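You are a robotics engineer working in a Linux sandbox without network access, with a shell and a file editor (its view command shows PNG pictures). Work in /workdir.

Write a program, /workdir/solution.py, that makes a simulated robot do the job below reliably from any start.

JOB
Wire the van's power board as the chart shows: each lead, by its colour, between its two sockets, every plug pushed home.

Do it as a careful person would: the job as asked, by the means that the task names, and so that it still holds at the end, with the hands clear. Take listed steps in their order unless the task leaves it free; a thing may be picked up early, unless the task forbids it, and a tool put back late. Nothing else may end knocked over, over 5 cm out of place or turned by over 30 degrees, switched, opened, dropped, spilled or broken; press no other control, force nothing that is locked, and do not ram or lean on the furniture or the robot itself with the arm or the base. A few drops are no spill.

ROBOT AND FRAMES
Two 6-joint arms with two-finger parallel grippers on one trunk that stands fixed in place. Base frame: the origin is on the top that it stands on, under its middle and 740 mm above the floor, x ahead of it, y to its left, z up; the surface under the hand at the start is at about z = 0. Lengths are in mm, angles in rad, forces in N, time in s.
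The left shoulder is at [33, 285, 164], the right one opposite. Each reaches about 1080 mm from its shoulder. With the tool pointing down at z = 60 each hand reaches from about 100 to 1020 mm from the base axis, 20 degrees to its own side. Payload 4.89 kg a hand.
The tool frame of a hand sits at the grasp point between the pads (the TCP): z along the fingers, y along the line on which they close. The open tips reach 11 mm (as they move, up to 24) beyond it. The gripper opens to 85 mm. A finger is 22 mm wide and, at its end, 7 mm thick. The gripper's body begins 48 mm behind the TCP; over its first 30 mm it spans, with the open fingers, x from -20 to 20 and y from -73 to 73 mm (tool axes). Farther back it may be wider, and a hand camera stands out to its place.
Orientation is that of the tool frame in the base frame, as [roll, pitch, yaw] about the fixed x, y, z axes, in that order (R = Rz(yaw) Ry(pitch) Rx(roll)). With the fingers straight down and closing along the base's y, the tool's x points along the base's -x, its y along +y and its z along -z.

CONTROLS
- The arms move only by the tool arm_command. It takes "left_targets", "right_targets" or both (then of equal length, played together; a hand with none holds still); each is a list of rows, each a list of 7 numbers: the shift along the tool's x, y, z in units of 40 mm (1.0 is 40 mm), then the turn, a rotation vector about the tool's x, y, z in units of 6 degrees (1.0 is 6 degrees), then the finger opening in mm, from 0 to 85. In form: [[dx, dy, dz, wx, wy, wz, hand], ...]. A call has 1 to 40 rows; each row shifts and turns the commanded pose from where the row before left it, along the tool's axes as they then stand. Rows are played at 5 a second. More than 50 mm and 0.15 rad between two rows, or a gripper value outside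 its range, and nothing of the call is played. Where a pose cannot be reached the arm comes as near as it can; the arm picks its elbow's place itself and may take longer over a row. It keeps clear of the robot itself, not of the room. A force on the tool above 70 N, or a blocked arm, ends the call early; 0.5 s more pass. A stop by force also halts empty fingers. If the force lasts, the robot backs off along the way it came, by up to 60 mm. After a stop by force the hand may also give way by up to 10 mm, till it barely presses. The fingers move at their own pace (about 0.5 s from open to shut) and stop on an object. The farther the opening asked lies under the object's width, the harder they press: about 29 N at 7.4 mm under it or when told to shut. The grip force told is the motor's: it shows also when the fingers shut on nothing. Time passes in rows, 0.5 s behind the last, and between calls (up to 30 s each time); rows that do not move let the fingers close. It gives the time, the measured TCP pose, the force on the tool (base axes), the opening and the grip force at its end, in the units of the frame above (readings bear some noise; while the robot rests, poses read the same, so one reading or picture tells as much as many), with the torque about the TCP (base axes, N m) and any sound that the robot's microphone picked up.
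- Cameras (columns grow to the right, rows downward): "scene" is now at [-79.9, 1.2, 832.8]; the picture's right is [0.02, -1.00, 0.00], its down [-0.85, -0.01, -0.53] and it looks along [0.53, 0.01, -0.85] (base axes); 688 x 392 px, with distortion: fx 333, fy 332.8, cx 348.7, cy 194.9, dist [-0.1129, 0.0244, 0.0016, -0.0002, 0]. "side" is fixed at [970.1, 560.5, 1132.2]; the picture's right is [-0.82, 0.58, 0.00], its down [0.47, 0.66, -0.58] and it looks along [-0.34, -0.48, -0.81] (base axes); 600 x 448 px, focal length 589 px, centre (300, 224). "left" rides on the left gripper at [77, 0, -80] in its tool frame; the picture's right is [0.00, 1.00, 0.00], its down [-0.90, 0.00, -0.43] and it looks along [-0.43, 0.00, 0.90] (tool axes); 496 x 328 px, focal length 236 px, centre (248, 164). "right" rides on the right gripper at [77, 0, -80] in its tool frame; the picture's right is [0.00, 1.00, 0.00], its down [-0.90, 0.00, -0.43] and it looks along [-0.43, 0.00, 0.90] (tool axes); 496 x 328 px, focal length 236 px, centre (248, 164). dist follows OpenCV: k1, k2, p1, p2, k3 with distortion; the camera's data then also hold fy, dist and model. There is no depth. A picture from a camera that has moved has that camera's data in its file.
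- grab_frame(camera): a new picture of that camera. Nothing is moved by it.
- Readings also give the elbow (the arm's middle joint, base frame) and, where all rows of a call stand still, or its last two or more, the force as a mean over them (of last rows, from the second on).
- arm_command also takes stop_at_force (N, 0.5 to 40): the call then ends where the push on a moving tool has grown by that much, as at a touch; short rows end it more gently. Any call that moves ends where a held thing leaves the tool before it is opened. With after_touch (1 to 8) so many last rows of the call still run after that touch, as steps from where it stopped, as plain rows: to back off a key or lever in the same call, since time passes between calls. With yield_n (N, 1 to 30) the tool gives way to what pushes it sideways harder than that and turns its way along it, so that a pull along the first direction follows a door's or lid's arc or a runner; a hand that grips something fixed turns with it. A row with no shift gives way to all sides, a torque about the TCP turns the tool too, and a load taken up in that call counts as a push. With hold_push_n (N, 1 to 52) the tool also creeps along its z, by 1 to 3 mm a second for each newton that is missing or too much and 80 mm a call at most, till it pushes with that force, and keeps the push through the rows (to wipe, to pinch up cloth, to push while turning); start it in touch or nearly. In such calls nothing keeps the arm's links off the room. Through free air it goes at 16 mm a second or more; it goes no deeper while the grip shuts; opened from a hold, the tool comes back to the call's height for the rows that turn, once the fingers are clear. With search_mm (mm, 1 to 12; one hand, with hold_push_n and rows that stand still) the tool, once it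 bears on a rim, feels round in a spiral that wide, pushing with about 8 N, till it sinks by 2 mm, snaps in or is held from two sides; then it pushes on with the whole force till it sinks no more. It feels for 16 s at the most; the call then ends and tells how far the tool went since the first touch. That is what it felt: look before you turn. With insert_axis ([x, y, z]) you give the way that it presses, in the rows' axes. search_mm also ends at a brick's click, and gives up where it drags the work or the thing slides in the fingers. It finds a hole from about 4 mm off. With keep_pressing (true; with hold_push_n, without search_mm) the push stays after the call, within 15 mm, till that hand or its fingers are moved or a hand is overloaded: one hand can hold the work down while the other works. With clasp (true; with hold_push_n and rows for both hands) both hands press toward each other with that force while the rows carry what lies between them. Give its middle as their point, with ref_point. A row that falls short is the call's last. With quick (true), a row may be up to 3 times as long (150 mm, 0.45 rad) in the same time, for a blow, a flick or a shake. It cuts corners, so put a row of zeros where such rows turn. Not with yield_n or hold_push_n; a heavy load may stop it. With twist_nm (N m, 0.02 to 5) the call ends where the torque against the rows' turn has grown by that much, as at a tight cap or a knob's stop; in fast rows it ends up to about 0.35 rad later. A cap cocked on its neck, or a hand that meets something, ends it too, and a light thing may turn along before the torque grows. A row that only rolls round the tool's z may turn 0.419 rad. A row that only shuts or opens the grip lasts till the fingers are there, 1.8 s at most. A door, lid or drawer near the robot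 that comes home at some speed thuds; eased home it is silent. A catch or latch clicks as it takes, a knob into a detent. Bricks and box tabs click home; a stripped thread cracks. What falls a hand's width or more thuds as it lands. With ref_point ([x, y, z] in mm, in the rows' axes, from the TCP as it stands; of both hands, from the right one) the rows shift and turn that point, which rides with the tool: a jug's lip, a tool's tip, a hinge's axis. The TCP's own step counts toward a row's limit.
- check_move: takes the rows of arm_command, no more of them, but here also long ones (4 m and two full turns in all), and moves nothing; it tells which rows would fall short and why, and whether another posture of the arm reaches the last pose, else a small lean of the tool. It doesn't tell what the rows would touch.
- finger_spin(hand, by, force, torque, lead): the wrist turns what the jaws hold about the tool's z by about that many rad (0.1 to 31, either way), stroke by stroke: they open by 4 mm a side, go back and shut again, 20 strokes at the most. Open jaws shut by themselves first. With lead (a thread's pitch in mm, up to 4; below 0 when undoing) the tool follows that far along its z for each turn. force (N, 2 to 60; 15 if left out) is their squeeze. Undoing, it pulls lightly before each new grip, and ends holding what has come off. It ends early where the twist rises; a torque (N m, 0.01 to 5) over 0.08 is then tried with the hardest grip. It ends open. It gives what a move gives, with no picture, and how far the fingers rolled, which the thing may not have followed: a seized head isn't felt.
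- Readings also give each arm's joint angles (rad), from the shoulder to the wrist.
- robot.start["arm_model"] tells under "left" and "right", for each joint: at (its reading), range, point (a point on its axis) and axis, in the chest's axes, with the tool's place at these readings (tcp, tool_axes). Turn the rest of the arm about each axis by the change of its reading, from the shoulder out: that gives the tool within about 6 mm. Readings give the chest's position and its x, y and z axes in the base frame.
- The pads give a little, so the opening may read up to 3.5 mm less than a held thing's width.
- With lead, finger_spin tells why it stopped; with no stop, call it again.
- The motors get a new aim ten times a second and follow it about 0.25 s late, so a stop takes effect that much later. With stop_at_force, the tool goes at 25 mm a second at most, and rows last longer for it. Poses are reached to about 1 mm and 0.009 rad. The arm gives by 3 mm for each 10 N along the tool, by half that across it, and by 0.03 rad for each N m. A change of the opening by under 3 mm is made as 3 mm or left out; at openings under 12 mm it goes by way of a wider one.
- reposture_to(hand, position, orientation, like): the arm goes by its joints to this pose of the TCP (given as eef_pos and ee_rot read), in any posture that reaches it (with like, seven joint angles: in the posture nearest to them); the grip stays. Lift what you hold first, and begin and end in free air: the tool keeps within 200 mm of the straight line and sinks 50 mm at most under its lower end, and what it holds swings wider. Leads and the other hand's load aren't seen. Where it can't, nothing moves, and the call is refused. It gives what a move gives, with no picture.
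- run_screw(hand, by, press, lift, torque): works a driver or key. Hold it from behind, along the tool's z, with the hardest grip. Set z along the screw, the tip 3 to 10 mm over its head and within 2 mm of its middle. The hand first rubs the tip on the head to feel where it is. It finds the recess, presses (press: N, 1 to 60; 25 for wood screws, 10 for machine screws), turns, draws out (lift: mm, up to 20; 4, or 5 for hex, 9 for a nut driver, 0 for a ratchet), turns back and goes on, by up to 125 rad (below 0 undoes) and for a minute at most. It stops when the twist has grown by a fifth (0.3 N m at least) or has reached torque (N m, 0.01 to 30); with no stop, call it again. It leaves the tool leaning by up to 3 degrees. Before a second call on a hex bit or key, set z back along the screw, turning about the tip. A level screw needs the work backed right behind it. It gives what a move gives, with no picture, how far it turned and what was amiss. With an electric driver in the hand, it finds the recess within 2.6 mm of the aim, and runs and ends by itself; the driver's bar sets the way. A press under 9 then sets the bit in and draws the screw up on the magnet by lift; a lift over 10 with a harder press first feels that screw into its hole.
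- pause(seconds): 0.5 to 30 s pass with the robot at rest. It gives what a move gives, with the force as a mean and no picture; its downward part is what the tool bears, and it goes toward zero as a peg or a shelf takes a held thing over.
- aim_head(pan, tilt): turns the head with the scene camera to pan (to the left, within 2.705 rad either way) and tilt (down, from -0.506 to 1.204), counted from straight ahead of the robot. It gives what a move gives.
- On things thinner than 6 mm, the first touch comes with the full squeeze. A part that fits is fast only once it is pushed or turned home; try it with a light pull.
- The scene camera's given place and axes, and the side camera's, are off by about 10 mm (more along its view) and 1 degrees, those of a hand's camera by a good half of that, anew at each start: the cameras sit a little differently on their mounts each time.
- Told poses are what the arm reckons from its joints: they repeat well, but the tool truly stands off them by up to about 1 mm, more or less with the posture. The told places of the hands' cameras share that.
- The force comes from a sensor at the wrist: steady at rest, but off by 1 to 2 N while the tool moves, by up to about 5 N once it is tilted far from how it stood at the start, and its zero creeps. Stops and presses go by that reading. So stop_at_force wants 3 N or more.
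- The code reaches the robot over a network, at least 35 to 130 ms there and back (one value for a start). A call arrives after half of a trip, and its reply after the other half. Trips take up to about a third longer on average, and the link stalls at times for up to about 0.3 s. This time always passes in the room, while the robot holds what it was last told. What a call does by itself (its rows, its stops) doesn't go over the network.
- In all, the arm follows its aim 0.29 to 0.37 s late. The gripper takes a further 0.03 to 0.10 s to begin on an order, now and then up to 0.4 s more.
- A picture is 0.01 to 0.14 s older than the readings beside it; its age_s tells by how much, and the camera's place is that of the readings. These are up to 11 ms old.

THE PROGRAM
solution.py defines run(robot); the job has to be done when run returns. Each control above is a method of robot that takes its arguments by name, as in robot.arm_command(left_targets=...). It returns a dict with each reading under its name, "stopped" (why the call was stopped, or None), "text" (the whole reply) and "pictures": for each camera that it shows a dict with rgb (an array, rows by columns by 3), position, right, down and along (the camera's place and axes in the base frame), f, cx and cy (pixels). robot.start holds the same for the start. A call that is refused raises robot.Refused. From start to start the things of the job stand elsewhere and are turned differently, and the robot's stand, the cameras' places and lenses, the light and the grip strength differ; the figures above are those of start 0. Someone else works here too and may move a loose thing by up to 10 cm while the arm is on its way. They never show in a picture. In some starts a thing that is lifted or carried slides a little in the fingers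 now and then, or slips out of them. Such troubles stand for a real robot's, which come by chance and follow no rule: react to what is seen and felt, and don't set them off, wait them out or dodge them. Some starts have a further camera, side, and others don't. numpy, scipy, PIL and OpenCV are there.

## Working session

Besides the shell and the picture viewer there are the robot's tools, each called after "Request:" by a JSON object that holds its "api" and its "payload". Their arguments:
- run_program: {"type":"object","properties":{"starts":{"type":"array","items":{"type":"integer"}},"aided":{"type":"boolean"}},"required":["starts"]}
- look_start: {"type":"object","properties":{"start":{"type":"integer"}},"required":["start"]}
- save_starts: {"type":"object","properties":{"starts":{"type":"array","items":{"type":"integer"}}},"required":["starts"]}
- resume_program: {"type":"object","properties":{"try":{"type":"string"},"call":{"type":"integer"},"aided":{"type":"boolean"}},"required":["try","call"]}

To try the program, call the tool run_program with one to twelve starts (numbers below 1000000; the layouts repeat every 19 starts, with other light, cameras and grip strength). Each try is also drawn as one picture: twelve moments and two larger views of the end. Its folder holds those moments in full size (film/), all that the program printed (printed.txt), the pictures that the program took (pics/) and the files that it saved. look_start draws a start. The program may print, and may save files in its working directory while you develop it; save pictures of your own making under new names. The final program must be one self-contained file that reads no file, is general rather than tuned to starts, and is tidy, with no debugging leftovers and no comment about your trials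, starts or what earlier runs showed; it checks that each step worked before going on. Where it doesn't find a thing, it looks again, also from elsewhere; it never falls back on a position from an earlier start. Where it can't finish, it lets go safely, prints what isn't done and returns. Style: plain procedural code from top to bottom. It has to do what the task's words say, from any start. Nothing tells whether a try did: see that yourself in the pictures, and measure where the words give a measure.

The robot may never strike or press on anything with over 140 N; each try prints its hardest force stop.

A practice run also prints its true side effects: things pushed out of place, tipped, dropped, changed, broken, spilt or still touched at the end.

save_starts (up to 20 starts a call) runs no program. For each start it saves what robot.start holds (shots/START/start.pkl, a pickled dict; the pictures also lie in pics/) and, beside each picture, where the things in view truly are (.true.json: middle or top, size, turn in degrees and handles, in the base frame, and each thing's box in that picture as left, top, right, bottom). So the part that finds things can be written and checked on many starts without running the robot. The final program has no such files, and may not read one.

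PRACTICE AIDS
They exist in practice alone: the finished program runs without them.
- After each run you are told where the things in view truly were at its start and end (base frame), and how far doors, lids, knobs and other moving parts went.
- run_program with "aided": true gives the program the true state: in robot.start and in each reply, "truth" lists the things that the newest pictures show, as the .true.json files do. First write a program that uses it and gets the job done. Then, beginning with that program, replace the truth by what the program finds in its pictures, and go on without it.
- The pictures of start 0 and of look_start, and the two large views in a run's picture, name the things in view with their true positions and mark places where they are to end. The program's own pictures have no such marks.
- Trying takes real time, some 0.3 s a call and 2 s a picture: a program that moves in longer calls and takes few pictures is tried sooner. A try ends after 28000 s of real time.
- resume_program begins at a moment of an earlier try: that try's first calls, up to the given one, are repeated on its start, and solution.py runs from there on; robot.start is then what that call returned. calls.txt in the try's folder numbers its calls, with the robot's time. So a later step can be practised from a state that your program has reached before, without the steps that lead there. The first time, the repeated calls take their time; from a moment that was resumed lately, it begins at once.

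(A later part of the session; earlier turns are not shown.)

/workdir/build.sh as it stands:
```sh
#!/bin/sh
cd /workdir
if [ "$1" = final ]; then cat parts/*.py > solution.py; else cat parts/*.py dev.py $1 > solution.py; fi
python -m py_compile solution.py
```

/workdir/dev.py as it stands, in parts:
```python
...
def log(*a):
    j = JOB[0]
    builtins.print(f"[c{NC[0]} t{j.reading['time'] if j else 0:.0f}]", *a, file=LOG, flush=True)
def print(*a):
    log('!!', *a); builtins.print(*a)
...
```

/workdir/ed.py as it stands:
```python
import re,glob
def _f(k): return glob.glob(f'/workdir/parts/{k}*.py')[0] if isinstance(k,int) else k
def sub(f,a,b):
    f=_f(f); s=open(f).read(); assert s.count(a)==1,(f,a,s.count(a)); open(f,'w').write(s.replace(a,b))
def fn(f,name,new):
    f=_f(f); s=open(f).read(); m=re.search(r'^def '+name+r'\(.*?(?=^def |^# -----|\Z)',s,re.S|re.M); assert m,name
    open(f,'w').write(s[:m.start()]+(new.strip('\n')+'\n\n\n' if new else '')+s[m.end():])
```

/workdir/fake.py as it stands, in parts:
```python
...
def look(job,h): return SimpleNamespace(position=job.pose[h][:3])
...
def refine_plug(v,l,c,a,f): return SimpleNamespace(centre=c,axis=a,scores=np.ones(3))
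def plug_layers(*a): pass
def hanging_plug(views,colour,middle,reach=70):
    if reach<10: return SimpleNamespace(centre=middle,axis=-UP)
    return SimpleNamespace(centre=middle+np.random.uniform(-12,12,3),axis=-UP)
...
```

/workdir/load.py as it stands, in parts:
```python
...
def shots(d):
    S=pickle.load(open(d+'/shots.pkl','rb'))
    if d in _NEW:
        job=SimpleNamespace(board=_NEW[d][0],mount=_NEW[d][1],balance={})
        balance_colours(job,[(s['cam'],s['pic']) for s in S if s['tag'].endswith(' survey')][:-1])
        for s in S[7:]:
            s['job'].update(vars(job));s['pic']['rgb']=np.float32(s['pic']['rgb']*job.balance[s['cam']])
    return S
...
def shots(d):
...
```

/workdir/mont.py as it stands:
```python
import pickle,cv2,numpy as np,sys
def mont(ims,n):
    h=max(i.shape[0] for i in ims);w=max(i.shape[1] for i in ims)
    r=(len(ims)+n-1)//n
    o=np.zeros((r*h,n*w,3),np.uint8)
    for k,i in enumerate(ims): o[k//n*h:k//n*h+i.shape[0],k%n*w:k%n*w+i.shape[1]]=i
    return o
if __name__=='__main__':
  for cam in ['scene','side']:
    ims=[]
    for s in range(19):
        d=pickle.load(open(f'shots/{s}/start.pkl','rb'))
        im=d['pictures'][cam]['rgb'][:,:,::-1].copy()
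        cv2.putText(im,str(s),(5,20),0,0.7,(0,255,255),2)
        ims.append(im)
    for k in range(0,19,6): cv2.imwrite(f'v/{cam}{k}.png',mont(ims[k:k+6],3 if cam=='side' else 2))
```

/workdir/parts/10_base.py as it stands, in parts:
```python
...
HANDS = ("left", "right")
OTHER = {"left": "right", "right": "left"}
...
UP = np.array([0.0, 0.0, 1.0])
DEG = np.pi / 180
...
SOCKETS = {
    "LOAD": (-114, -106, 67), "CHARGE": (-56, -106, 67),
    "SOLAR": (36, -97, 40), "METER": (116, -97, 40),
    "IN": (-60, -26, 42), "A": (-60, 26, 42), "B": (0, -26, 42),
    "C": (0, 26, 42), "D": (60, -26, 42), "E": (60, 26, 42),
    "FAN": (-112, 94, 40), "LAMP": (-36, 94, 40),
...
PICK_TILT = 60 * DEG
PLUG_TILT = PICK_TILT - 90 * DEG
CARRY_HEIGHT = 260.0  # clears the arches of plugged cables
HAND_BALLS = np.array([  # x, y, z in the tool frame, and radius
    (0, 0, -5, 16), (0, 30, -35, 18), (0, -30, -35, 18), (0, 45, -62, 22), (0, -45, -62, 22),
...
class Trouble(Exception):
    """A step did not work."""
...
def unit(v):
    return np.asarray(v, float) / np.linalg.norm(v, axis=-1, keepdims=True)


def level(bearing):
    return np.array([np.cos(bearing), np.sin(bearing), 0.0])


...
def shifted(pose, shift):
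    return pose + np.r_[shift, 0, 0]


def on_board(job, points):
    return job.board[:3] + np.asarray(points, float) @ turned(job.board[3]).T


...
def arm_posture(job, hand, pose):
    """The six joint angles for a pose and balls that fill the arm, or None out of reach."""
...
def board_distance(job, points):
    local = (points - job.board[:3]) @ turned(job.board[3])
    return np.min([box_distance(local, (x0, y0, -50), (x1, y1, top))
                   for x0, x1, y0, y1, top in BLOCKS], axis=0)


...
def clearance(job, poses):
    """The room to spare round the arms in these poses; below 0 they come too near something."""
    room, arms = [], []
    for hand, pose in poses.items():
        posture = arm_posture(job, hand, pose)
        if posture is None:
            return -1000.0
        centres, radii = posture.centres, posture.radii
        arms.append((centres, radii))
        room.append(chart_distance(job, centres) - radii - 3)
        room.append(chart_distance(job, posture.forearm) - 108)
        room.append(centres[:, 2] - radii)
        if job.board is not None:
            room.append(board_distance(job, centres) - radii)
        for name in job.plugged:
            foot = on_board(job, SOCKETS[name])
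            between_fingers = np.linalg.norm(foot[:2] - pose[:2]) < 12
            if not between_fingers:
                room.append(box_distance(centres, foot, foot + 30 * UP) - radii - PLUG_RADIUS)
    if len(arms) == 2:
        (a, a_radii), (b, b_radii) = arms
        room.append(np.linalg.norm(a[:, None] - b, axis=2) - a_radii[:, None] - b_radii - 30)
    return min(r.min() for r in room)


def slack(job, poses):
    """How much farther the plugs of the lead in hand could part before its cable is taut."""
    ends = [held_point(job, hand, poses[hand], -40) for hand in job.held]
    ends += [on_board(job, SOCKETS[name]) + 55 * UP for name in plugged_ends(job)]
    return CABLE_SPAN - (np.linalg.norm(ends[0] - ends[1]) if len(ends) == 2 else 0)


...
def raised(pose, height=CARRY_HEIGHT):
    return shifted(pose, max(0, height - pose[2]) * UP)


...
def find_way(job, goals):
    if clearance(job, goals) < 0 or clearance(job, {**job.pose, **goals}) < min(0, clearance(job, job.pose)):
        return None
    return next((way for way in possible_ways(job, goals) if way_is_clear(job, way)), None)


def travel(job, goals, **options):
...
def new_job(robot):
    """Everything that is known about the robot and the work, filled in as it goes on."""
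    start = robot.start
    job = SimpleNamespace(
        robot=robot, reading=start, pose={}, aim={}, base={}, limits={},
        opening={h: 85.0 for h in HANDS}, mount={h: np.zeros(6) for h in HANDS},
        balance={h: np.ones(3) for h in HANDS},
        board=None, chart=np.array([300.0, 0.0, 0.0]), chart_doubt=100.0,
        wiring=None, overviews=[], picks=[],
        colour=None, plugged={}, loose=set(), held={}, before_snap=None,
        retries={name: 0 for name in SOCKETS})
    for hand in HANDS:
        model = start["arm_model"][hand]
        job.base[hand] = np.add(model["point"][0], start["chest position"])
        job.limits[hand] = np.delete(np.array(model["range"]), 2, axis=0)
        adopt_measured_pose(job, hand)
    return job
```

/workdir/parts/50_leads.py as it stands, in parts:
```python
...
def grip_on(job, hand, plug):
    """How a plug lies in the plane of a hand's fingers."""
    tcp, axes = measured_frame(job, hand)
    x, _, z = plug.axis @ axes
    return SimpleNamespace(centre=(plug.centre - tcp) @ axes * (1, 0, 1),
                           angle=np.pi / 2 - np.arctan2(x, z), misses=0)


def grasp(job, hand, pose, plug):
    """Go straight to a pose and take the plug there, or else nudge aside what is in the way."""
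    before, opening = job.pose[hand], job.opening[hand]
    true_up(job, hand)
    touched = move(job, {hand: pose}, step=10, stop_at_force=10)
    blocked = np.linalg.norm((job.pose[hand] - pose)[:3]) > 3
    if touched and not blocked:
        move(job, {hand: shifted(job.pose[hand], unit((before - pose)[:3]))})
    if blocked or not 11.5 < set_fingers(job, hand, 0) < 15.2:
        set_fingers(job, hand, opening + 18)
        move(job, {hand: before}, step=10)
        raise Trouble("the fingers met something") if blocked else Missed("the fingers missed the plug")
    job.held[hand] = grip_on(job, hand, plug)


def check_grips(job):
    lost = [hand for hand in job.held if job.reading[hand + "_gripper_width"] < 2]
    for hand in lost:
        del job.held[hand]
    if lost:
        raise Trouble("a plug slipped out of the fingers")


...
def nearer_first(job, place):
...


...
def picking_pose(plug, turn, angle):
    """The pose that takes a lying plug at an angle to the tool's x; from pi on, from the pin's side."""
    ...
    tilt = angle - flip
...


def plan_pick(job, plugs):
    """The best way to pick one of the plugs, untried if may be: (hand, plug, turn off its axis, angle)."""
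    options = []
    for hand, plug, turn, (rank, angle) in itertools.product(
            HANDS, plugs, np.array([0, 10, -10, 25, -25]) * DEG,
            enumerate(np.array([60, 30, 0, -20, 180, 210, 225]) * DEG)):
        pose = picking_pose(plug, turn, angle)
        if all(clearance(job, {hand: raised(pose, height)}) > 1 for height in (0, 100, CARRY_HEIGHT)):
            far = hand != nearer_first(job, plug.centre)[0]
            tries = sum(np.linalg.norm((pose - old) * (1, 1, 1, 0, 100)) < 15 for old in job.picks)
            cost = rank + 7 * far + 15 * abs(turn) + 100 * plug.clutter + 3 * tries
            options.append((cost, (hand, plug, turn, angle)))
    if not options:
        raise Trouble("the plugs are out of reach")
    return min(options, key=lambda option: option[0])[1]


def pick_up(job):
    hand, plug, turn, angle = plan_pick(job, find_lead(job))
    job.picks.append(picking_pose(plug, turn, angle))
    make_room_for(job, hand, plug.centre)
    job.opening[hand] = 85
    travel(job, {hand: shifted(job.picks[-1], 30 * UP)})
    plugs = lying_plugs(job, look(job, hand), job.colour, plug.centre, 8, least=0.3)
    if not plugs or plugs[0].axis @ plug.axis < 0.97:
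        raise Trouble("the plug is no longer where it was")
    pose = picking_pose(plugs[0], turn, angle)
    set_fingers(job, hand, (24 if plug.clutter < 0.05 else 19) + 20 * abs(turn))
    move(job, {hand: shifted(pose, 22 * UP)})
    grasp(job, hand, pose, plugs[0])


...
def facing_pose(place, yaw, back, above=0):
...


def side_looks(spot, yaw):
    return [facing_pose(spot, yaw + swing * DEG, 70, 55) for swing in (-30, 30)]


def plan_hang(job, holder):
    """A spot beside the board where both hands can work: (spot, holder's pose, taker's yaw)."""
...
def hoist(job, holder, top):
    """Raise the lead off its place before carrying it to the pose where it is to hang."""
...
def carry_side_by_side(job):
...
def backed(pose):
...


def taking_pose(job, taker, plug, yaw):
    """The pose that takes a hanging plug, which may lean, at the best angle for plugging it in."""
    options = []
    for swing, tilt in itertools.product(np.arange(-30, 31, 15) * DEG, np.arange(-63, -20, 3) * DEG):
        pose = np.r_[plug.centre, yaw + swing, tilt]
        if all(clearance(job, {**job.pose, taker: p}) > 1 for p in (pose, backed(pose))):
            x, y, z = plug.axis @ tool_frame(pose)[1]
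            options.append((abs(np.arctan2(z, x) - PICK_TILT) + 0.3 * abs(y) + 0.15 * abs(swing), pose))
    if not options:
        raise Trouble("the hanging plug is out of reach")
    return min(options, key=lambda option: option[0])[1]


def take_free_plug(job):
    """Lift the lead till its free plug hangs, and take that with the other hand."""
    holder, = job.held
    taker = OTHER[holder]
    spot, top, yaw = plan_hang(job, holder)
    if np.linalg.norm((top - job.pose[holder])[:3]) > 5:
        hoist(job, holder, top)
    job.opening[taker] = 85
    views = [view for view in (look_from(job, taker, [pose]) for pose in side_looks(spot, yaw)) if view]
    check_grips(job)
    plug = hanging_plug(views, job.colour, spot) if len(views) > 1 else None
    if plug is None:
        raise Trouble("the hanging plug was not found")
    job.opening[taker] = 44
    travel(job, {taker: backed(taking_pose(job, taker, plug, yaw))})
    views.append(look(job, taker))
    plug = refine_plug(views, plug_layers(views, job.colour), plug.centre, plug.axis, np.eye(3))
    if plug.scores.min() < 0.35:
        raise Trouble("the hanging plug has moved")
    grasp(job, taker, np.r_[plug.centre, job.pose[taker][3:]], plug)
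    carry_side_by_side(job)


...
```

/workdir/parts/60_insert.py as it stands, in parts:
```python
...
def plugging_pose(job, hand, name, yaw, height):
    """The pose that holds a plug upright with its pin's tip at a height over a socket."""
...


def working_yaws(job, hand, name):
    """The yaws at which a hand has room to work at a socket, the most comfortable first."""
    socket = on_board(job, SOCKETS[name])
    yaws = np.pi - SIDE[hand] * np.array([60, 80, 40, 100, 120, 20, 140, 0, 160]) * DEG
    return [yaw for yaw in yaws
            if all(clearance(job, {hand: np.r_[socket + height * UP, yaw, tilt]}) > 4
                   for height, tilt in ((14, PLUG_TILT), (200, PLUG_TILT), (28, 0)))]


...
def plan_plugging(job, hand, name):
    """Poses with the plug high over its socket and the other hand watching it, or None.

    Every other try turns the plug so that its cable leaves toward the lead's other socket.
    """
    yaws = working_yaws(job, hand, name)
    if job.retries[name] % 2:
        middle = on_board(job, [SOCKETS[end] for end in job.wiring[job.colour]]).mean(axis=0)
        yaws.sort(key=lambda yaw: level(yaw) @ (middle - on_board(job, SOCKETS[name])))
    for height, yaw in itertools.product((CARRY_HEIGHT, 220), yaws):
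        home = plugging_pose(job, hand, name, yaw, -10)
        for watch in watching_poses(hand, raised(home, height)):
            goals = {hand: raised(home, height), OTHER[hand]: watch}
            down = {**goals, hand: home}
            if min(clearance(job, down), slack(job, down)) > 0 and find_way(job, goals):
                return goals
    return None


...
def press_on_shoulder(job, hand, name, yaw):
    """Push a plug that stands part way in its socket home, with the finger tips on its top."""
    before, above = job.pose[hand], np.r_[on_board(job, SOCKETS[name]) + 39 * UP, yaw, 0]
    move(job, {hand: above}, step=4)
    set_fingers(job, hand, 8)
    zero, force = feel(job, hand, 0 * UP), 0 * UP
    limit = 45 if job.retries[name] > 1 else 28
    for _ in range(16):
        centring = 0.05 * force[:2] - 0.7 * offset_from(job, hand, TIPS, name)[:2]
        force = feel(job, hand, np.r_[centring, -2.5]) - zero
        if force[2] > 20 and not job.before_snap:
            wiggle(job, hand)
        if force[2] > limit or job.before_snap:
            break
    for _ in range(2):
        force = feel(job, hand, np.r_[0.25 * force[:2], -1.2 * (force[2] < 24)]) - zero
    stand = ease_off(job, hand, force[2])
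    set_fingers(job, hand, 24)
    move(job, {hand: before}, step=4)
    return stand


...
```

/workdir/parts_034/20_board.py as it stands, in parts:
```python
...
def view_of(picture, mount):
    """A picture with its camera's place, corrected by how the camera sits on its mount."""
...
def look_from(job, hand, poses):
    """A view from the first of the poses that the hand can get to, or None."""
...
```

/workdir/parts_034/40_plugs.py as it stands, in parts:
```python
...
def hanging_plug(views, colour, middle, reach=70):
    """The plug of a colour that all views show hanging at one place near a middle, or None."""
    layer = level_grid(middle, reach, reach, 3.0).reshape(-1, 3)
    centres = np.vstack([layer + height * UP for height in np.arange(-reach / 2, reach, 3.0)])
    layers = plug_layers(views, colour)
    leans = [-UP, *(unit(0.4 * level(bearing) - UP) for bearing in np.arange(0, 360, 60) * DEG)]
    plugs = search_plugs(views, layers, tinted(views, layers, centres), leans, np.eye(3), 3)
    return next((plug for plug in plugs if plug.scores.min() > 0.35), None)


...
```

```bash
cd /workdir && python - <<'E'
exec(open('load.py').read())
S=shots('runs/034_start203')
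s=[s for s in S if s['tag']=='orange find_lead'][0]
job=SimpleNamespace(**s['job']);print(job.board,job.limits['right'].T)
p=SimpleNamespace(centre=np.array([564,-409,7.]),axis=level(82*DEG))
for a in (60,30,0,-20,180,210):
  for t in (0,25):
    pose=picking_pose(p,t*DEG,a*DEG);P=arm_posture(job,'right',pose)
    print(a,t,[round(clearance(job,{'right':raised(pose,z)})) for z in (0,100,260)],None if P is None else (P.joints,(lambda d:(d.min().round(),len(d)-d.argmin()))(board_distance(job,P.centres)-P.radii)))
cv2.imwrite('v/b.png',cv2.resize(np.uint8(s['pic']['rgb'])[:,:,::-1],None,fx=1.6,fy=1.6))
E
```

```text
[ 488.83 -150.57   -0.09    0.  ] [[-2.97 -1.66  0.03 -1.15 -2.97 -3.05]
 [ 2.97  1.95  2.86  4.76  2.97  3.05]]
60 0 [-27, -33, -43] (array([-0.69,  0.51,  2.04,  1.81,  0.74,  0.68]), (np.float64(102.0), np.int64(14)))
60 25 [-33, -37, -43] (array([-0.57,  0.65,  1.71,  1.44,  0.98,  0.4 ]), (np.float64(101.0), np.int64(14)))
30 0 [-43, -30, -17] (array([-0.51,  0.34,  2.14,  2.26,  1.09,  1.14]), (np.float64(93.0), np.int64(14)))
30 25 [-46, -33, -21] (array([-0.45,  0.41,  1.95,  1.99,  1.2 ,  0.75]), (np.float64(92.0), np.int64(14)))
0 0 [-17, 2, 15] (array([-0.25,  0.32,  2.12,  2.44,  1.57,  1.46]), (np.float64(66.0), np.int64(1)))
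0 25 [-17, 2, 15] (array([-0.25,  0.32,  2.12,  2.44,  1.57,  1.03]), (np.float64(61.0), np.int64(1)))
-20 0 [-3, 17, 34] (array([-0.06,  0.38,  2.07,  2.42,  1.92,  1.65]), (np.float64(31.0), np.int64(2)))
-20 25 [0, 22, 41] (array([-0.08,  0.35,  2.18,  2.67,  1.89,  1.18]), (np.float64(26.0), np.int64(1)))
180 0 [-17, 2, 15] (array([-0.25,  0.32,  2.12,  2.44,  1.57, -1.68]), (np.float64(78.0), np.int64(14)))
180 25 [-17, 2, 15] (array([-0.25,  0.32,  2.12,  2.44,  1.57, -2.11]), (np.float64(78.0), np.int64(14)))
210 0 [0, 21, 40] (array([ 0.02,  0.43,  2.03,  2.37,  2.09, -1.39]), (np.float64(34.0), np.int64(4)))
210 25 [4, 29, 51] (array([ 0.01,  0.4 ,  2.2 ,  2.76,  2.07, -1.9 ]), (np.float64(34.0), np.int64(3)))
```

View /workdir/v/b.png

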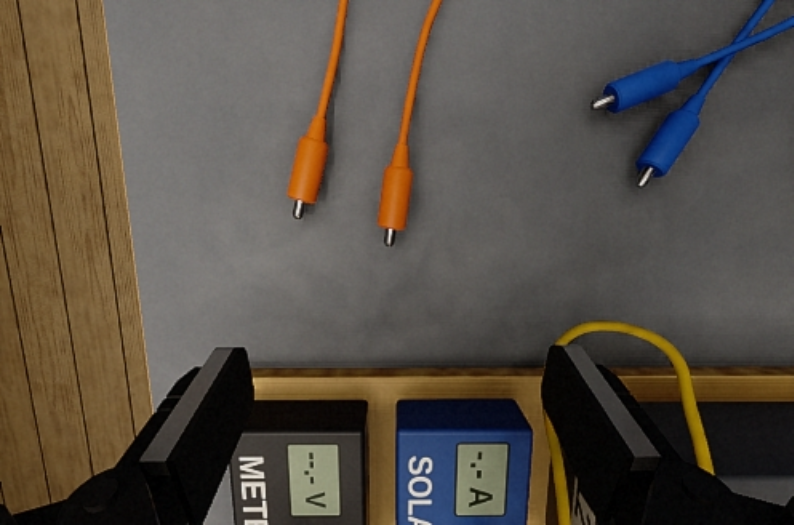

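```bash
cd /workdir && python - <<'E'
exec(open('load.py').read())
for d in ('runs/034_start203','runs/029_start13','runs/029_start108'):
  S=shots(d)
  s=[s for s in S if s['tag']=='orange find_lead'][0]
  job=SimpleNamespace(**s['job']);print(job.chart)
  for c,b in (((564,-409),82),((606,-421),74)):
   p=SimpleNamespace(centre=np.r_[c,7.],axis=level(b*DEG))
   for h in HANDS:
    print('  ',h,*[f"{a}:"+','.join(str(round(min(clearance(job,{h:raised(picking_pose(p,t*DEG,a*DEG),z)}) for z in (0,100,260)))) for t in (0,10,25)) for a in (0,-20,-26,-30,-35,-40)])
E
```

```text
[290.   -93.35   0.12]
   left 0:-1000,-1000,-1000 -20:-1000,-1000,-1000 -26:-1000,-1000,-1000 -30:-1000,8,4 -35:1,1,1 -40:-11,-11,-11
   right 0:-17,-17,-17 -20:-3,-1,0 -26:0,2,3 -30:0,3,4 -35:1,1,1 -40:-11,-11,-11
   left 0:-1000,-1000,-1000 -20:-1000,-1000,-1000 -26:-1000,-1000,-1000 -30:-1000,-1000,-1000 -35:-1000,-1000,-1000 -40:-1000,-1000,-11
   right 0:-25,-25,-25 -20:-15,-13,-11 -26:-14,-11,-8 -30:-14,-10,-7 -35:-14,-10,-6 -40:-15,-11,-11
[288.   -91.37   0.11]
   left 0:-1000,-1000,-1000 -20:-1000,-1000,-1000 -26:-1000,-1000,-1000 -30:-1000,5,2 -35:1,1,1 -40:-11,-11,-11
   right 0:-20,-20,-20 -20:-6,-4,-3 -26:-3,-1,0 -30:-2,0,1 -35:-2,1,1 -40:-11,-11,-11
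   left 0:-1000,-1000,-1000 -20:-1000,-1000,-1000 -26:-1000,-1000,-1000 -30:-1000,-1000,-1000 -35:-1000,-1000,-1000 -40:-1000,-1000,-11
   right 0:-28,-28,-28 -20:-18,-16,-14 -26:-17,-14,-11 -30:-17,-13,-10 -35:-17,-13,-9 -40:-17,-12,-11
[290.   -89.35   0.12]
   left 0:-1000,-1000,-1000 -20:-1000,-1000,-1000 -26:-1000,-1000,-1000 -30:-1000,5,1 -35:1,1,1 -40:-10,-10,-10
   right 0:-16,-16,-16 -20:-2,0,1 -26:0,3,4 -30:1,4,5 -35:1,1,1 -40:-10,-10,-10
   left 0:-1000,-1000,-1000 -20:-1000,-1000,-1000 -26:-1000,-1000,-1000 -30:-1000,-1000,-1000 -35:-1000,-1000,-1000 -40:-1000,-1000,-10
   right 0:-24,-24,-24 -20:-14,-12,-10 -26:-13,-10,-7 -30:-13,-9,-6 -35:-13,-9,-6 -40:-14,-10,-10
```

```bash
cd /workdir && python - <<'E'
exec(open('ed.py').read())
fn(50,'plan_pick','''
def plan_pick(job, plugs):
    """The best way to pick one of the plugs: (hand, plug, turn off its axis, angle)."""
    options = []
    for hand, plug, turn, (angle, cost) in itertools.product(
            HANDS, plugs, np.array([0, 10, -10, 25, -25]) * DEG, PICK_COSTS.items()):
        pose = picking_pose(plug, turn, angle * DEG)
        if all(clearance(job, {hand: raised(pose, height)}) > 1 for height in (0, 100, CARRY_HEIGHT)):
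            far = hand != nearer_first(job, plug.centre)[0]
            cost += 7 * far + 15 * abs(turn) + 100 * plug.clutter + 3 * times_tried(job, pose)
            options.append((cost, (hand, plug, turn, angle * DEG)))
    if not options:
        raise Trouble("the plugs are out of reach")
    return min(options, key=lambda option: option[0])[1]
''')
sub(10,'''PLUG_TILT = PICK_TILT - 90 * DEG
''','''PLUG_TILT = PICK_TILT - 90 * DEG
PICK_COSTS = {60: 0, 0: 1, 30: 2, -20: 3, -30: 4, 180: 14, 210: 15, 225: 16}  # by the grip's angle in degrees
''')
sub(10,"overviews=[], picks=[],","overviews=[], tried=[],")
sub(50,"    job.picks.append(","    job.tried.append(")
sub(50,"job.picks[-1]","job.tried[-1]")
sub(50,'''def grasp(job, hand, pose, plug):''','''def times_tried(job, pose):
    """How often a grasp much like this one has failed since the last that worked."""
    return sum(np.linalg.norm((pose - old) * (1, 1, 1, 50, 100)) < 15 for old in job.tried)


def grasp(job, hand, pose, plug):''')
sub(50,'''    job.held[hand] = grip_on(job, hand, plug)
''','''    job.held[hand] = grip_on(job, hand, plug)
    job.tried.clear()
''')
sub(50,'''            options.append((abs(np.arctan2(z, x) - PICK_TILT) + 0.3 * abs(y) + 0.15 * abs(swing), pose))
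''','''            cost = abs(np.arctan2(z, x) - PICK_TILT) + 0.3 * abs(y) + 0.15 * abs(swing)
            options.append((cost + 0.2 * times_tried(job, pose), pose))
''')
fn(50,'side_looks','''
def side_looks(spot, yaw, back=70):
    return [facing_pose(spot, yaw + swing * DEG, back, 55) for swing in (-30, 30)]
''')
fn(50,'take_free_plug','''
def find_free_plug(job, taker, spot, yaw):
    """The plug that hangs near a spot, and the views that show it."""
    job.opening[taker] = 85
    for turn, back in ((0, 70), (20, 110), (-20, 110)):
        views = [look_from(job, taker, [pose]) for pose in side_looks(spot, yaw + turn * DEG, back)]
        check_grips(job)
        plug = hanging_plug(views, job.colour, spot) if all(views) else None
        if plug:
            return plug, views
    raise Trouble("the hanging plug was not found")


def take_free_plug(job):
    """Lift the lead till its free plug hangs, and take that with the other hand."""
    holder, = job.held
    taker = OTHER[holder]
    spot, top, yaw = plan_hang(job, holder)
    if np.linalg.norm((top - job.pose[holder])[:3]) > 5:
        hoist(job, holder, top)
    plug, views = find_free_plug(job, taker, spot, yaw)
    job.tried.append(taking_pose(job, taker, plug, yaw))
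    job.opening[taker] = 44
    travel(job, {taker: backed(job.tried[-1])})
    views.append(look(job, taker))
    plug = refine_plug(views, plug_layers(views, job.colour), plug.centre, plug.axis, np.eye(3))
    if plug.scores.min() < 0.35:
        raise Trouble("the hanging plug has moved")
    grasp(job, taker, np.r_[plug.centre, job.pose[taker][3:]], plug)
    carry_side_by_side(job)
''')
sub(40,'''    leans = [-UP, *(unit(0.4 * level(bearing) - UP) for bearing in np.arange(0, 360, 60) * DEG)]
''','''    leans = [unit(slope * level(bearing) - UP) for slope, step in ((0, 360), (0.4, 60), (0.9, 36))
             for bearing in np.arange(0, 360, step) * DEG]
''')
sub(60,'''        home = plugging_pose(job, hand, name, yaw, -10)
''','''        home, on_top = plugging_pose(job, hand, name, yaw, -10), shoulder_pose(job, name, yaw)
''')
sub(60,'''            if min(clearance(job, down), slack(job, down)) > 0 and find_way(job, goals):
''','''            room = min(clearance(job, down), slack(job, down), clearance(job, {**goals, hand: on_top}))
            if room > 0 and find_way(job, goals):
''')
sub(60,'''def working_yaws(job, hand, name):''','''def shoulder_pose(job, name, yaw):
    """The pose with the finger tips just over a plug that stands part way in a socket."""
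    return np.r_[on_board(job, SOCKETS[name]) + 39 * UP, yaw, 0]


def working_yaws(job, hand, name):''')
sub(60,"job.pose[hand], np.r_[on_board(job, SOCKETS[name]) + 39 * UP, yaw, 0]","job.pose[hand], shoulder_pose(job, name, yaw)")
E
cat > hg.py <<'E'
exec(open('load.py').read())
E=[]
for d in sorted(sum((glob.glob(p) for p in sys.argv[1:]),[])):
    S=pickle.load(open(d+'/shots.pkl','rb'))[:110 if '034' in d else 9];i=0
    while i<len(S)-1:
        if S[i]['tag'].endswith('take_free_plug') and S[i]['job']['opening'][S[i]['cam']]==85:
            job=SimpleNamespace(**S[i]['job']);h=S[i]['cam']
            V=[view_of({**s['pic'],'rgb':np.float32(s['pic']['rgb']*job.balance[h])},job.mount[h]) for s in S[i:i+2]]
            spot=job.pose[h][:3]-70*level(job.pose[h][3])-55*UP
            t=time.time();p=hanging_plug(V,job.colour,spot)
            T=[t for t in S[i+1]['truth'] if t['name']==job.colour+' plug' and np.linalg.norm(t['centre']-spot)<90]
            if p is None: print(d,i,'none')
            elif T:
                E.append((np.linalg.norm(p.centre-T[0]['centre']),abs(np.arccos(-p.axis[2])/DEG-T[0].get('tilt',0)),time.time()-t))
                if E[-1][0]>3 or E[-1][1]>8: print(d,i,job.colour,E[-1])
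            i+=1
        i+=1
print(len(E),np.mean(E,0),np.max(E,0))
E
(timeout 560 python hg.py 'runs/037*' 'runs/034_start20[0367]' > /tmp/hg.txt 2>&1 &) ; timeout 560 python fake.py 13 16 0 8 5 18 10 17 | cut -c1-400; sleep 20; cat /tmp/hg.txt
python - <<'E'
exec(open('load.py').read())
ST=pickle.load(open('runs/038_start200/states.pkl','rb'));job=SimpleNamespace(**ST[264]);print(job.pose,clearance(job,job.pose))
E
```

```text
13 -150.0 pu:l60 !!there is no room at E or METER@[] gr:r-20 !!there is no room at C or PHONE@[] ye:l0 !!there is no room at SOLAR or CHARGE@[] or:r-30 !!there is no room at A or LAMP@[] bl:r-20 !!there is no room at D or PUMP@[] wh:l60 !!there is no room at B or FAN@[] re:l60 !!there is no room at LOAD or IN@[] sim 403 162 cpu 27
16 -50.0 pu:l60 !!there is no room at E or METER@[] gr:r0 !!there is no room at C or PHONE@[] ye:l0 !!there is no room at SOLAR or CHARGE@[] or:r0 !!there is no room at A or LAMP@[] bl:r0 !!there is no room at D or PUMP@[] wh:l60 !!there is no room at B or FAN@[] re:l60 !!there is no room at LOAD or IN@[] sim 404 163 cpu 25
0 -50.0 pu:l60 !!there is no room at E or METER@[] gr:r60 !!there is no room at C or PHONE@[] ye:l60 !!there is no room at SOLAR or CHARGE@[] or:r60 !!there is no room at A or LAMP@[] bl:r60 !!there is no room at D or PUMP@[] wh:l60 !!there is no room at B or FAN@[] re:l60 !!there is no room at LOAD or IN@[] sim 343 124 cpu 25
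8 -100.0 pu:l60 !!there is no room at E or METER@[] gr:r60 !!there is no room at C or PHONE@[] ye:l60 !!there is no room at SOLAR or CHARGE@[] or:r60 !!there is no room at A or LAMP@[] bl:r60 !!there is no room at D or PUMP@[] wh:l60 !!there is no room at B or FAN@[] re:l60 !!there is no room at LOAD or IN@[] sim 344 125 cpu 22
5 50.0 pu:l60 !!there is no room at E or METER@[] gr:r0 !!there is no room at C or PHONE@[] ye:l60 !!there is no room at SOLAR or CHARGE@[] or:r0 !!there is no room at A or LAMP@[] bl:r0 !!there is no room at D or PUMP@[] wh:l60 !!there is no room at B or FAN@[] re:l60 !!there is no room at LOAD or IN@[] sim 389 153 cpu 24
18 50.0 pu:l60 !!there is no room at E or METER@[] gr:r60 !!there is no room at C or PHONE@[] ye:l60 !!there is no room at SOLAR or CHARGE@[] or:r0 !!there is no room at A or LAMP@[] bl:r60 !!there is no room at D or PUMP@[] wh:l60 !!there is no room at B or FAN@[] re:l60 !!there is no room at LOAD or IN@[] sim 353 132 cpu 27
10 -50.0 pu:l60 !!there is no room at E or METER@[] gr:r0 !!there is no room at C or PHONE@[] ye:l60 !!there is no room at SOLAR or CHARGE@[] or:r0 !!there is no room at A or LAMP@[] bl:r0 !!there is no room at D or PUMP@[] wh:l60 !!there is no room at B or FAN@[] re:l60 !!there is no room at LOAD or IN@[] sim 384 152 cpu 25
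17 -100.0 pu:l60 !!there is no room at E or METER@[] gr:r0 !!there is no room at C or PHONE@[] ye:l60 !!there is no room at SOLAR or CHARGE@[] or:r-20 !!there is no room at A or LAMP@[] bl:r0 !!there is no room at D or PUMP@[] wh:l60 !!there is no room at B or FAN@[] re:l60 !!there is no room at LOAD or IN@[] sim 383 151 cpu 23
runs/037_start203 0 orange (np.float64(3.504681515057318), np.float64(0.12087674624955014), 0.2901906967163086)
37 [0.94 0.78 1.74] [ 3.5   2.99 19.98]
{'left': array([604.99,  44.11,  79.17,   0.7 ,   0.  ]), 'right': array([515.4 , -14.53, 312.83,   2.44,  -0.52])} -45.79462664566365
```

```bash
cd /workdir && python - <<'E'
exec(open('ed.py').read())
sub(60,'''        home, on_top = plugging_pose(job, hand, name, yaw, -10), shoulder_pose(job, name, yaw)
''','''        home = plugging_pose(job, hand, name, yaw, -10)
''')
sub(60,'''            room = min(clearance(job, down), slack(job, down), clearance(job, {**goals, hand: on_top}))
            if room > 0 and find_way(job, goals):
''','''            if min(clearance(job, down), slack(job, down)) > 0 and find_way(job, goals):
''')
fn(60,'shoulder_pose','')
sub(60,"job.pose[hand], shoulder_pose(job, name, yaw)","job.pose[hand], np.r_[on_board(job, SOCKETS[name]) + 39 * UP, yaw, 0]")
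E
python - <<'E'
exec(open('load.py').read())
import re
seen=set()
for d in sorted(glob.glob('runs/034*'))+['runs/038_start200']:
    T=open(d+'/log.txt').read();ST=pickle.load(open(d+'/states.pkl','rb'))
    for m in re.finditer(r'\[c(\d+) t\d+\] press_on_shoulder (\w+) (\w+) (\w+)',T):
        job=SimpleNamespace(**ST[int(m[1])+1]);h=m[3];o=OTHER[h]
        key=(m[4],h,round(job.pose[h][3]/DEG/10))
        if key in seen: continue
        seen.add(key)
        out=unit((job.pose[o]-job.pose[h])[:3]*(1,1,0))
        r=[]
        for a,b in((0,0),(40,-25),(55,-30),(70,-45)):
            P={**job.pose,o:shifted(job.pose[o],a*out+b*UP)};r.append((round(clearance(job,P)),round(slack(job,P))))
        print(key,r)
E
```

```text
('PHONE', 'left', 12) [(-5, 166), (25, 166), (38, 166), (47, 166)]
('CHARGE', 'right', 24) [(-9, 204), (25, 204), (39, 204), (52, 204)]
('A', 'right', 24) [(-5, 24), (25, 28), (38, 24), (48, 27)]
('D', 'right', 24) [(-5, 23), (25, 27), (38, 23), (41, 26)]
('PUMP', 'left', 12) [(-4, 178), (25, 178), (39, 178), (50, 178)]
('METER', 'right', 24) [(-5, 165), (24, 165), (38, 165), (51, 165)]
('FAN', 'left', 10) [(-7, 136), (22, 136), (35, 136), (49, 136)]
('IN', 'left', 12) [(-7, 25), (22, 29), (34, 25), (28, 28)]
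('C', 'right', 24) [(-5, 23), (25, 27), (38, 23), (48, 26)]
('SOLAR', 'left', 12) [(-7, 23), (22, 28), (24, 24), (19, 27)]
('LAMP', 'left', 12) [(-5, 228), (25, 228), (37, 228), (37, 228)]
('B', 'right', 24) [(-5, 24), (25, 28), (38, 24), (41, 27)]
('E', 'left', 12) [(-8, 24), (22, 29), (35, 25), (49, 28)]
('CHARGE', 'right', 26) [(-9, 204), (25, 204), (39, 204), (52, 204)]
('FAN', 'left', 12) [(-7, 136), (23, 136), (36, 136), (49, 136)]
('PHONE', 'left', 4) [(-46, 166), (-31, 166), (-20, 166), (-8, 166)]
```

```bash
cd /workdir && python - <<'E'
exec(open('ed.py').read())
sub(60,'''def working_yaws(job, hand, name):''','''def shoulder_pose(job, name, yaw):
    """The pose with the finger tips just over a plug that stands part way in a socket."""
    return np.r_[on_board(job, SOCKETS[name]) + 39 * UP, yaw, 0]


def working_yaws(job, hand, name):''')
sub(60,"job.pose[hand], np.r_[on_board(job, SOCKETS[name]) + 39 * UP, yaw, 0]","job.pose[hand], shoulder_pose(job, name, yaw)")
sub(60,'''            down = {**goals, hand: home}
            if min(clearance(job, down), slack(job, down)) > 0 and find_way(job, goals):
''','''            down, on_top = {**goals, hand: home}, {**goals, hand: shoulder_pose(job, name, yaw)}
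            room = min(clearance(job, down), slack(job, down), clearance(job, on_top) + ARM_GAP / 2)
            if room > 0 and find_way(job, goals):
''')
sub(10,"- b_radii - 30)","- b_radii - ARM_GAP)")
sub(10,"HAND_BALLS = ","ARM_GAP = 30.0\nHAND_BALLS = ")
E
(timeout 570 python fake.py 0 1 2 3 4 5 6 7 8 > /tmp/f1.txt &) ; timeout 570 python fake.py 9 10 11 12 13 14 15 16 17 18 > /tmp/f2.txt; sleep 10; cat /tmp/f1.txt /tmp/f2.txt | sed 's/60//g' | cut -c1-260
```

```text
0 -50.0 pu:l[lE, rMETER] gr:r[rC, lPHONE] ye:l[lSOLAR, rCHARGE] or:r[rA, lLAMP] bl:r[rD, lPUMP] wh:l[rB, lFAN] re:l[lIN, rLOAD] sim 477 193 cpu 13
1 -50.0 pu:l[lE, rMETER] gr:r0[rC, lPHONE] ye:l[lSOLAR, rCHARGE] or:r[rA, lLAMP] bl:r[rD, lPUMP] wh:l[rB, lFAN] re:l[lIN, rLOAD] sim 495 203 cpu 14
2 -50.0 pu:l[lE, rMETER] gr:r0[rC, lPHONE] ye:l[lSOLAR, rCHARGE] or:r[rA, lLAMP] bl:r[rD, lPUMP] wh:l[rB, lFAN] re:l[lIN, rLOAD] sim 495 204 cpu 13
3 50.0 pu:l[lE, rMETER] gr:r[rC, lPHONE] ye:l0[lSOLAR, rCHARGE] or:r[rA, lLAMP] bl:r[rD, lPUMP] wh:l[rB, lFAN] re:l[lIN, rLOAD80] sim 499 204 cpu 13
4 50.0 pu:l[lE, rMETER] gr:r0[rC, lPHONE] ye:l0[lSOLAR, rCHARGE] or:r0[rA, lLAMP] bl:r0[rD, lPUMP] wh:l[rB, lFAN] re:l[lIN, rLOAD80] sim 538 231 cpu 14
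5 50.0 pu:l[lE, rMETER] gr:r0[rC, lPHONE] ye:l[lSOLAR, rCHARGE] or:r0[rA, lLAMP] bl:r0[rD, lPUMP] wh:l[rB, lFAN] re:l[lIN, rLOAD80] sim 522 222 cpu 14
6 50.0 pu:l[lE, rMETER] gr:r0[rC, lPHONE] ye:l[lSOLAR, rCHARGE] or:r[rA, lLAMP] bl:r[rD, lPUMP] wh:l[rB, lFAN] re:l[lIN, rLOAD80] sim 497 203 cpu 13
7 -50.0 pu:l[lE, rMETER] gr:r[rC, lPHONE] ye:l[lSOLAR, rCHARGE] or:r[rA, lLAMP] bl:r[rD, lPUMP] wh:l[rB, lFAN80] re:l[lIN, rLOAD] sim 474 193 cpu 12
8 -100.0 pu:l[lE, rMETER] gr:r[rC, lPHONE] ye:l[lSOLAR, rCHARGE] or:r[rA, lLAMP] bl:r[rD, lPUMP] wh:l[rB, lFAN] re:l[lIN, rLOAD] sim 476 194 cpu 14
9 50.0 pu:l[lE, rMETER] gr:r[rC, lPHONE] ye:l0[lSOLAR, rCHARGE] or:r[rA, lLAMP] bl:r[rD, lPUMP] wh:l[rB, lFAN] re:l[lIN, rLOAD] sim 497 204 cpu 14
10 -50.0 pu:l[lE, rMETER] gr:r0[rC, lPHONE] ye:l[lSOLAR, rCHARGE] or:r0[rA, lLAMP] bl:r0[rD, lPUMP] wh:l[rB, lFAN] re:l[lIN, rLOAD80] sim 517 221 cpu 15
11 -50.0 pu:l[lE, rMETER] gr:r[rC, lPHONE] ye:l[lSOLAR, rCHARGE] or:r[rA, lLAMP] bl:r[rD, lPUMP] wh:l[rB, lFAN80] re:l[lIN, rLOAD] sim 477 194 cpu 13
12 50.0 pu:l[lE, rMETER] gr:r0[rC, lPHONE] ye:l[lSOLAR, rCHARGE] or:r[rA, lLAMP] bl:r[rD, lPUMP] wh:l[rB, lFAN] re:l[lIN, rLOAD] sim 497 204 cpu 14
13 -150.0 pu:l[lE, rMETER20] gr:r-20[rC, lPHONE] ye:l0[lSOLAR, rCHARGE] or:r-30[rA, lLAMP] bl:r-20[rD, lPUMP] wh:l[rB, lFAN] re:l[lIN, rLOAD80] sim 541 231 cpu 15
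14 0.0 pu:l[lE, rMETER] gr:r[rC, lPHONE] ye:l[lSOLAR, rCHARGE] or:r[rA, lLAMP] bl:r[rD, lPUMP] wh:l[rB, lFAN] re:l[lIN, rLOAD] sim 473 192 cpu 14
15 -50.0 pu:l[lE, rMETER] gr:r[rC, lPHONE] ye:l[lSOLAR, rCHARGE] or:r[rA, lLAMP] bl:r[rD, lPUMP] wh:l[rB, lFAN80] re:l[lIN, rLOAD] sim 477 194 cpu 12
16 -50.0 pu:l[lE, rMETER] gr:r0[rC, lPHONE] ye:l0[lSOLAR, rCHARGE80] or:r0[rA, lLAMP] bl:r0[rD, lPUMP] wh:l[rB, lFAN] re:l[lIN, rLOAD100] sim 539 232 cpu 14
17 -100.0 pu:l[lE, rMETER] gr:r0[rC, lPHONE] ye:l[lSOLAR, rCHARGE] or:r-20[rA, lLAMP] bl:r0[rD, lPUMP] wh:l[rB, lFAN] re:l[lIN, rLOAD80] sim 517 220 cpu 12
18 50.0 pu:l[lE, rMETER] gr:r[rC, lPHONE] ye:l[lSOLAR, rCHARGE80] or:r0[rA, lLAMP] bl:r[rD, lPUMP] wh:l[rB, lFAN] re:l[lIN, rLOAD100] sim 487 201 cpu 11
```

```bash
cd /workdir
./build.sh && awk 'length>110{print FILENAME": "FNR": "length}' parts/*.py; rm -rf parts_039; cp -r parts parts_039
```

```text
(no output)
```

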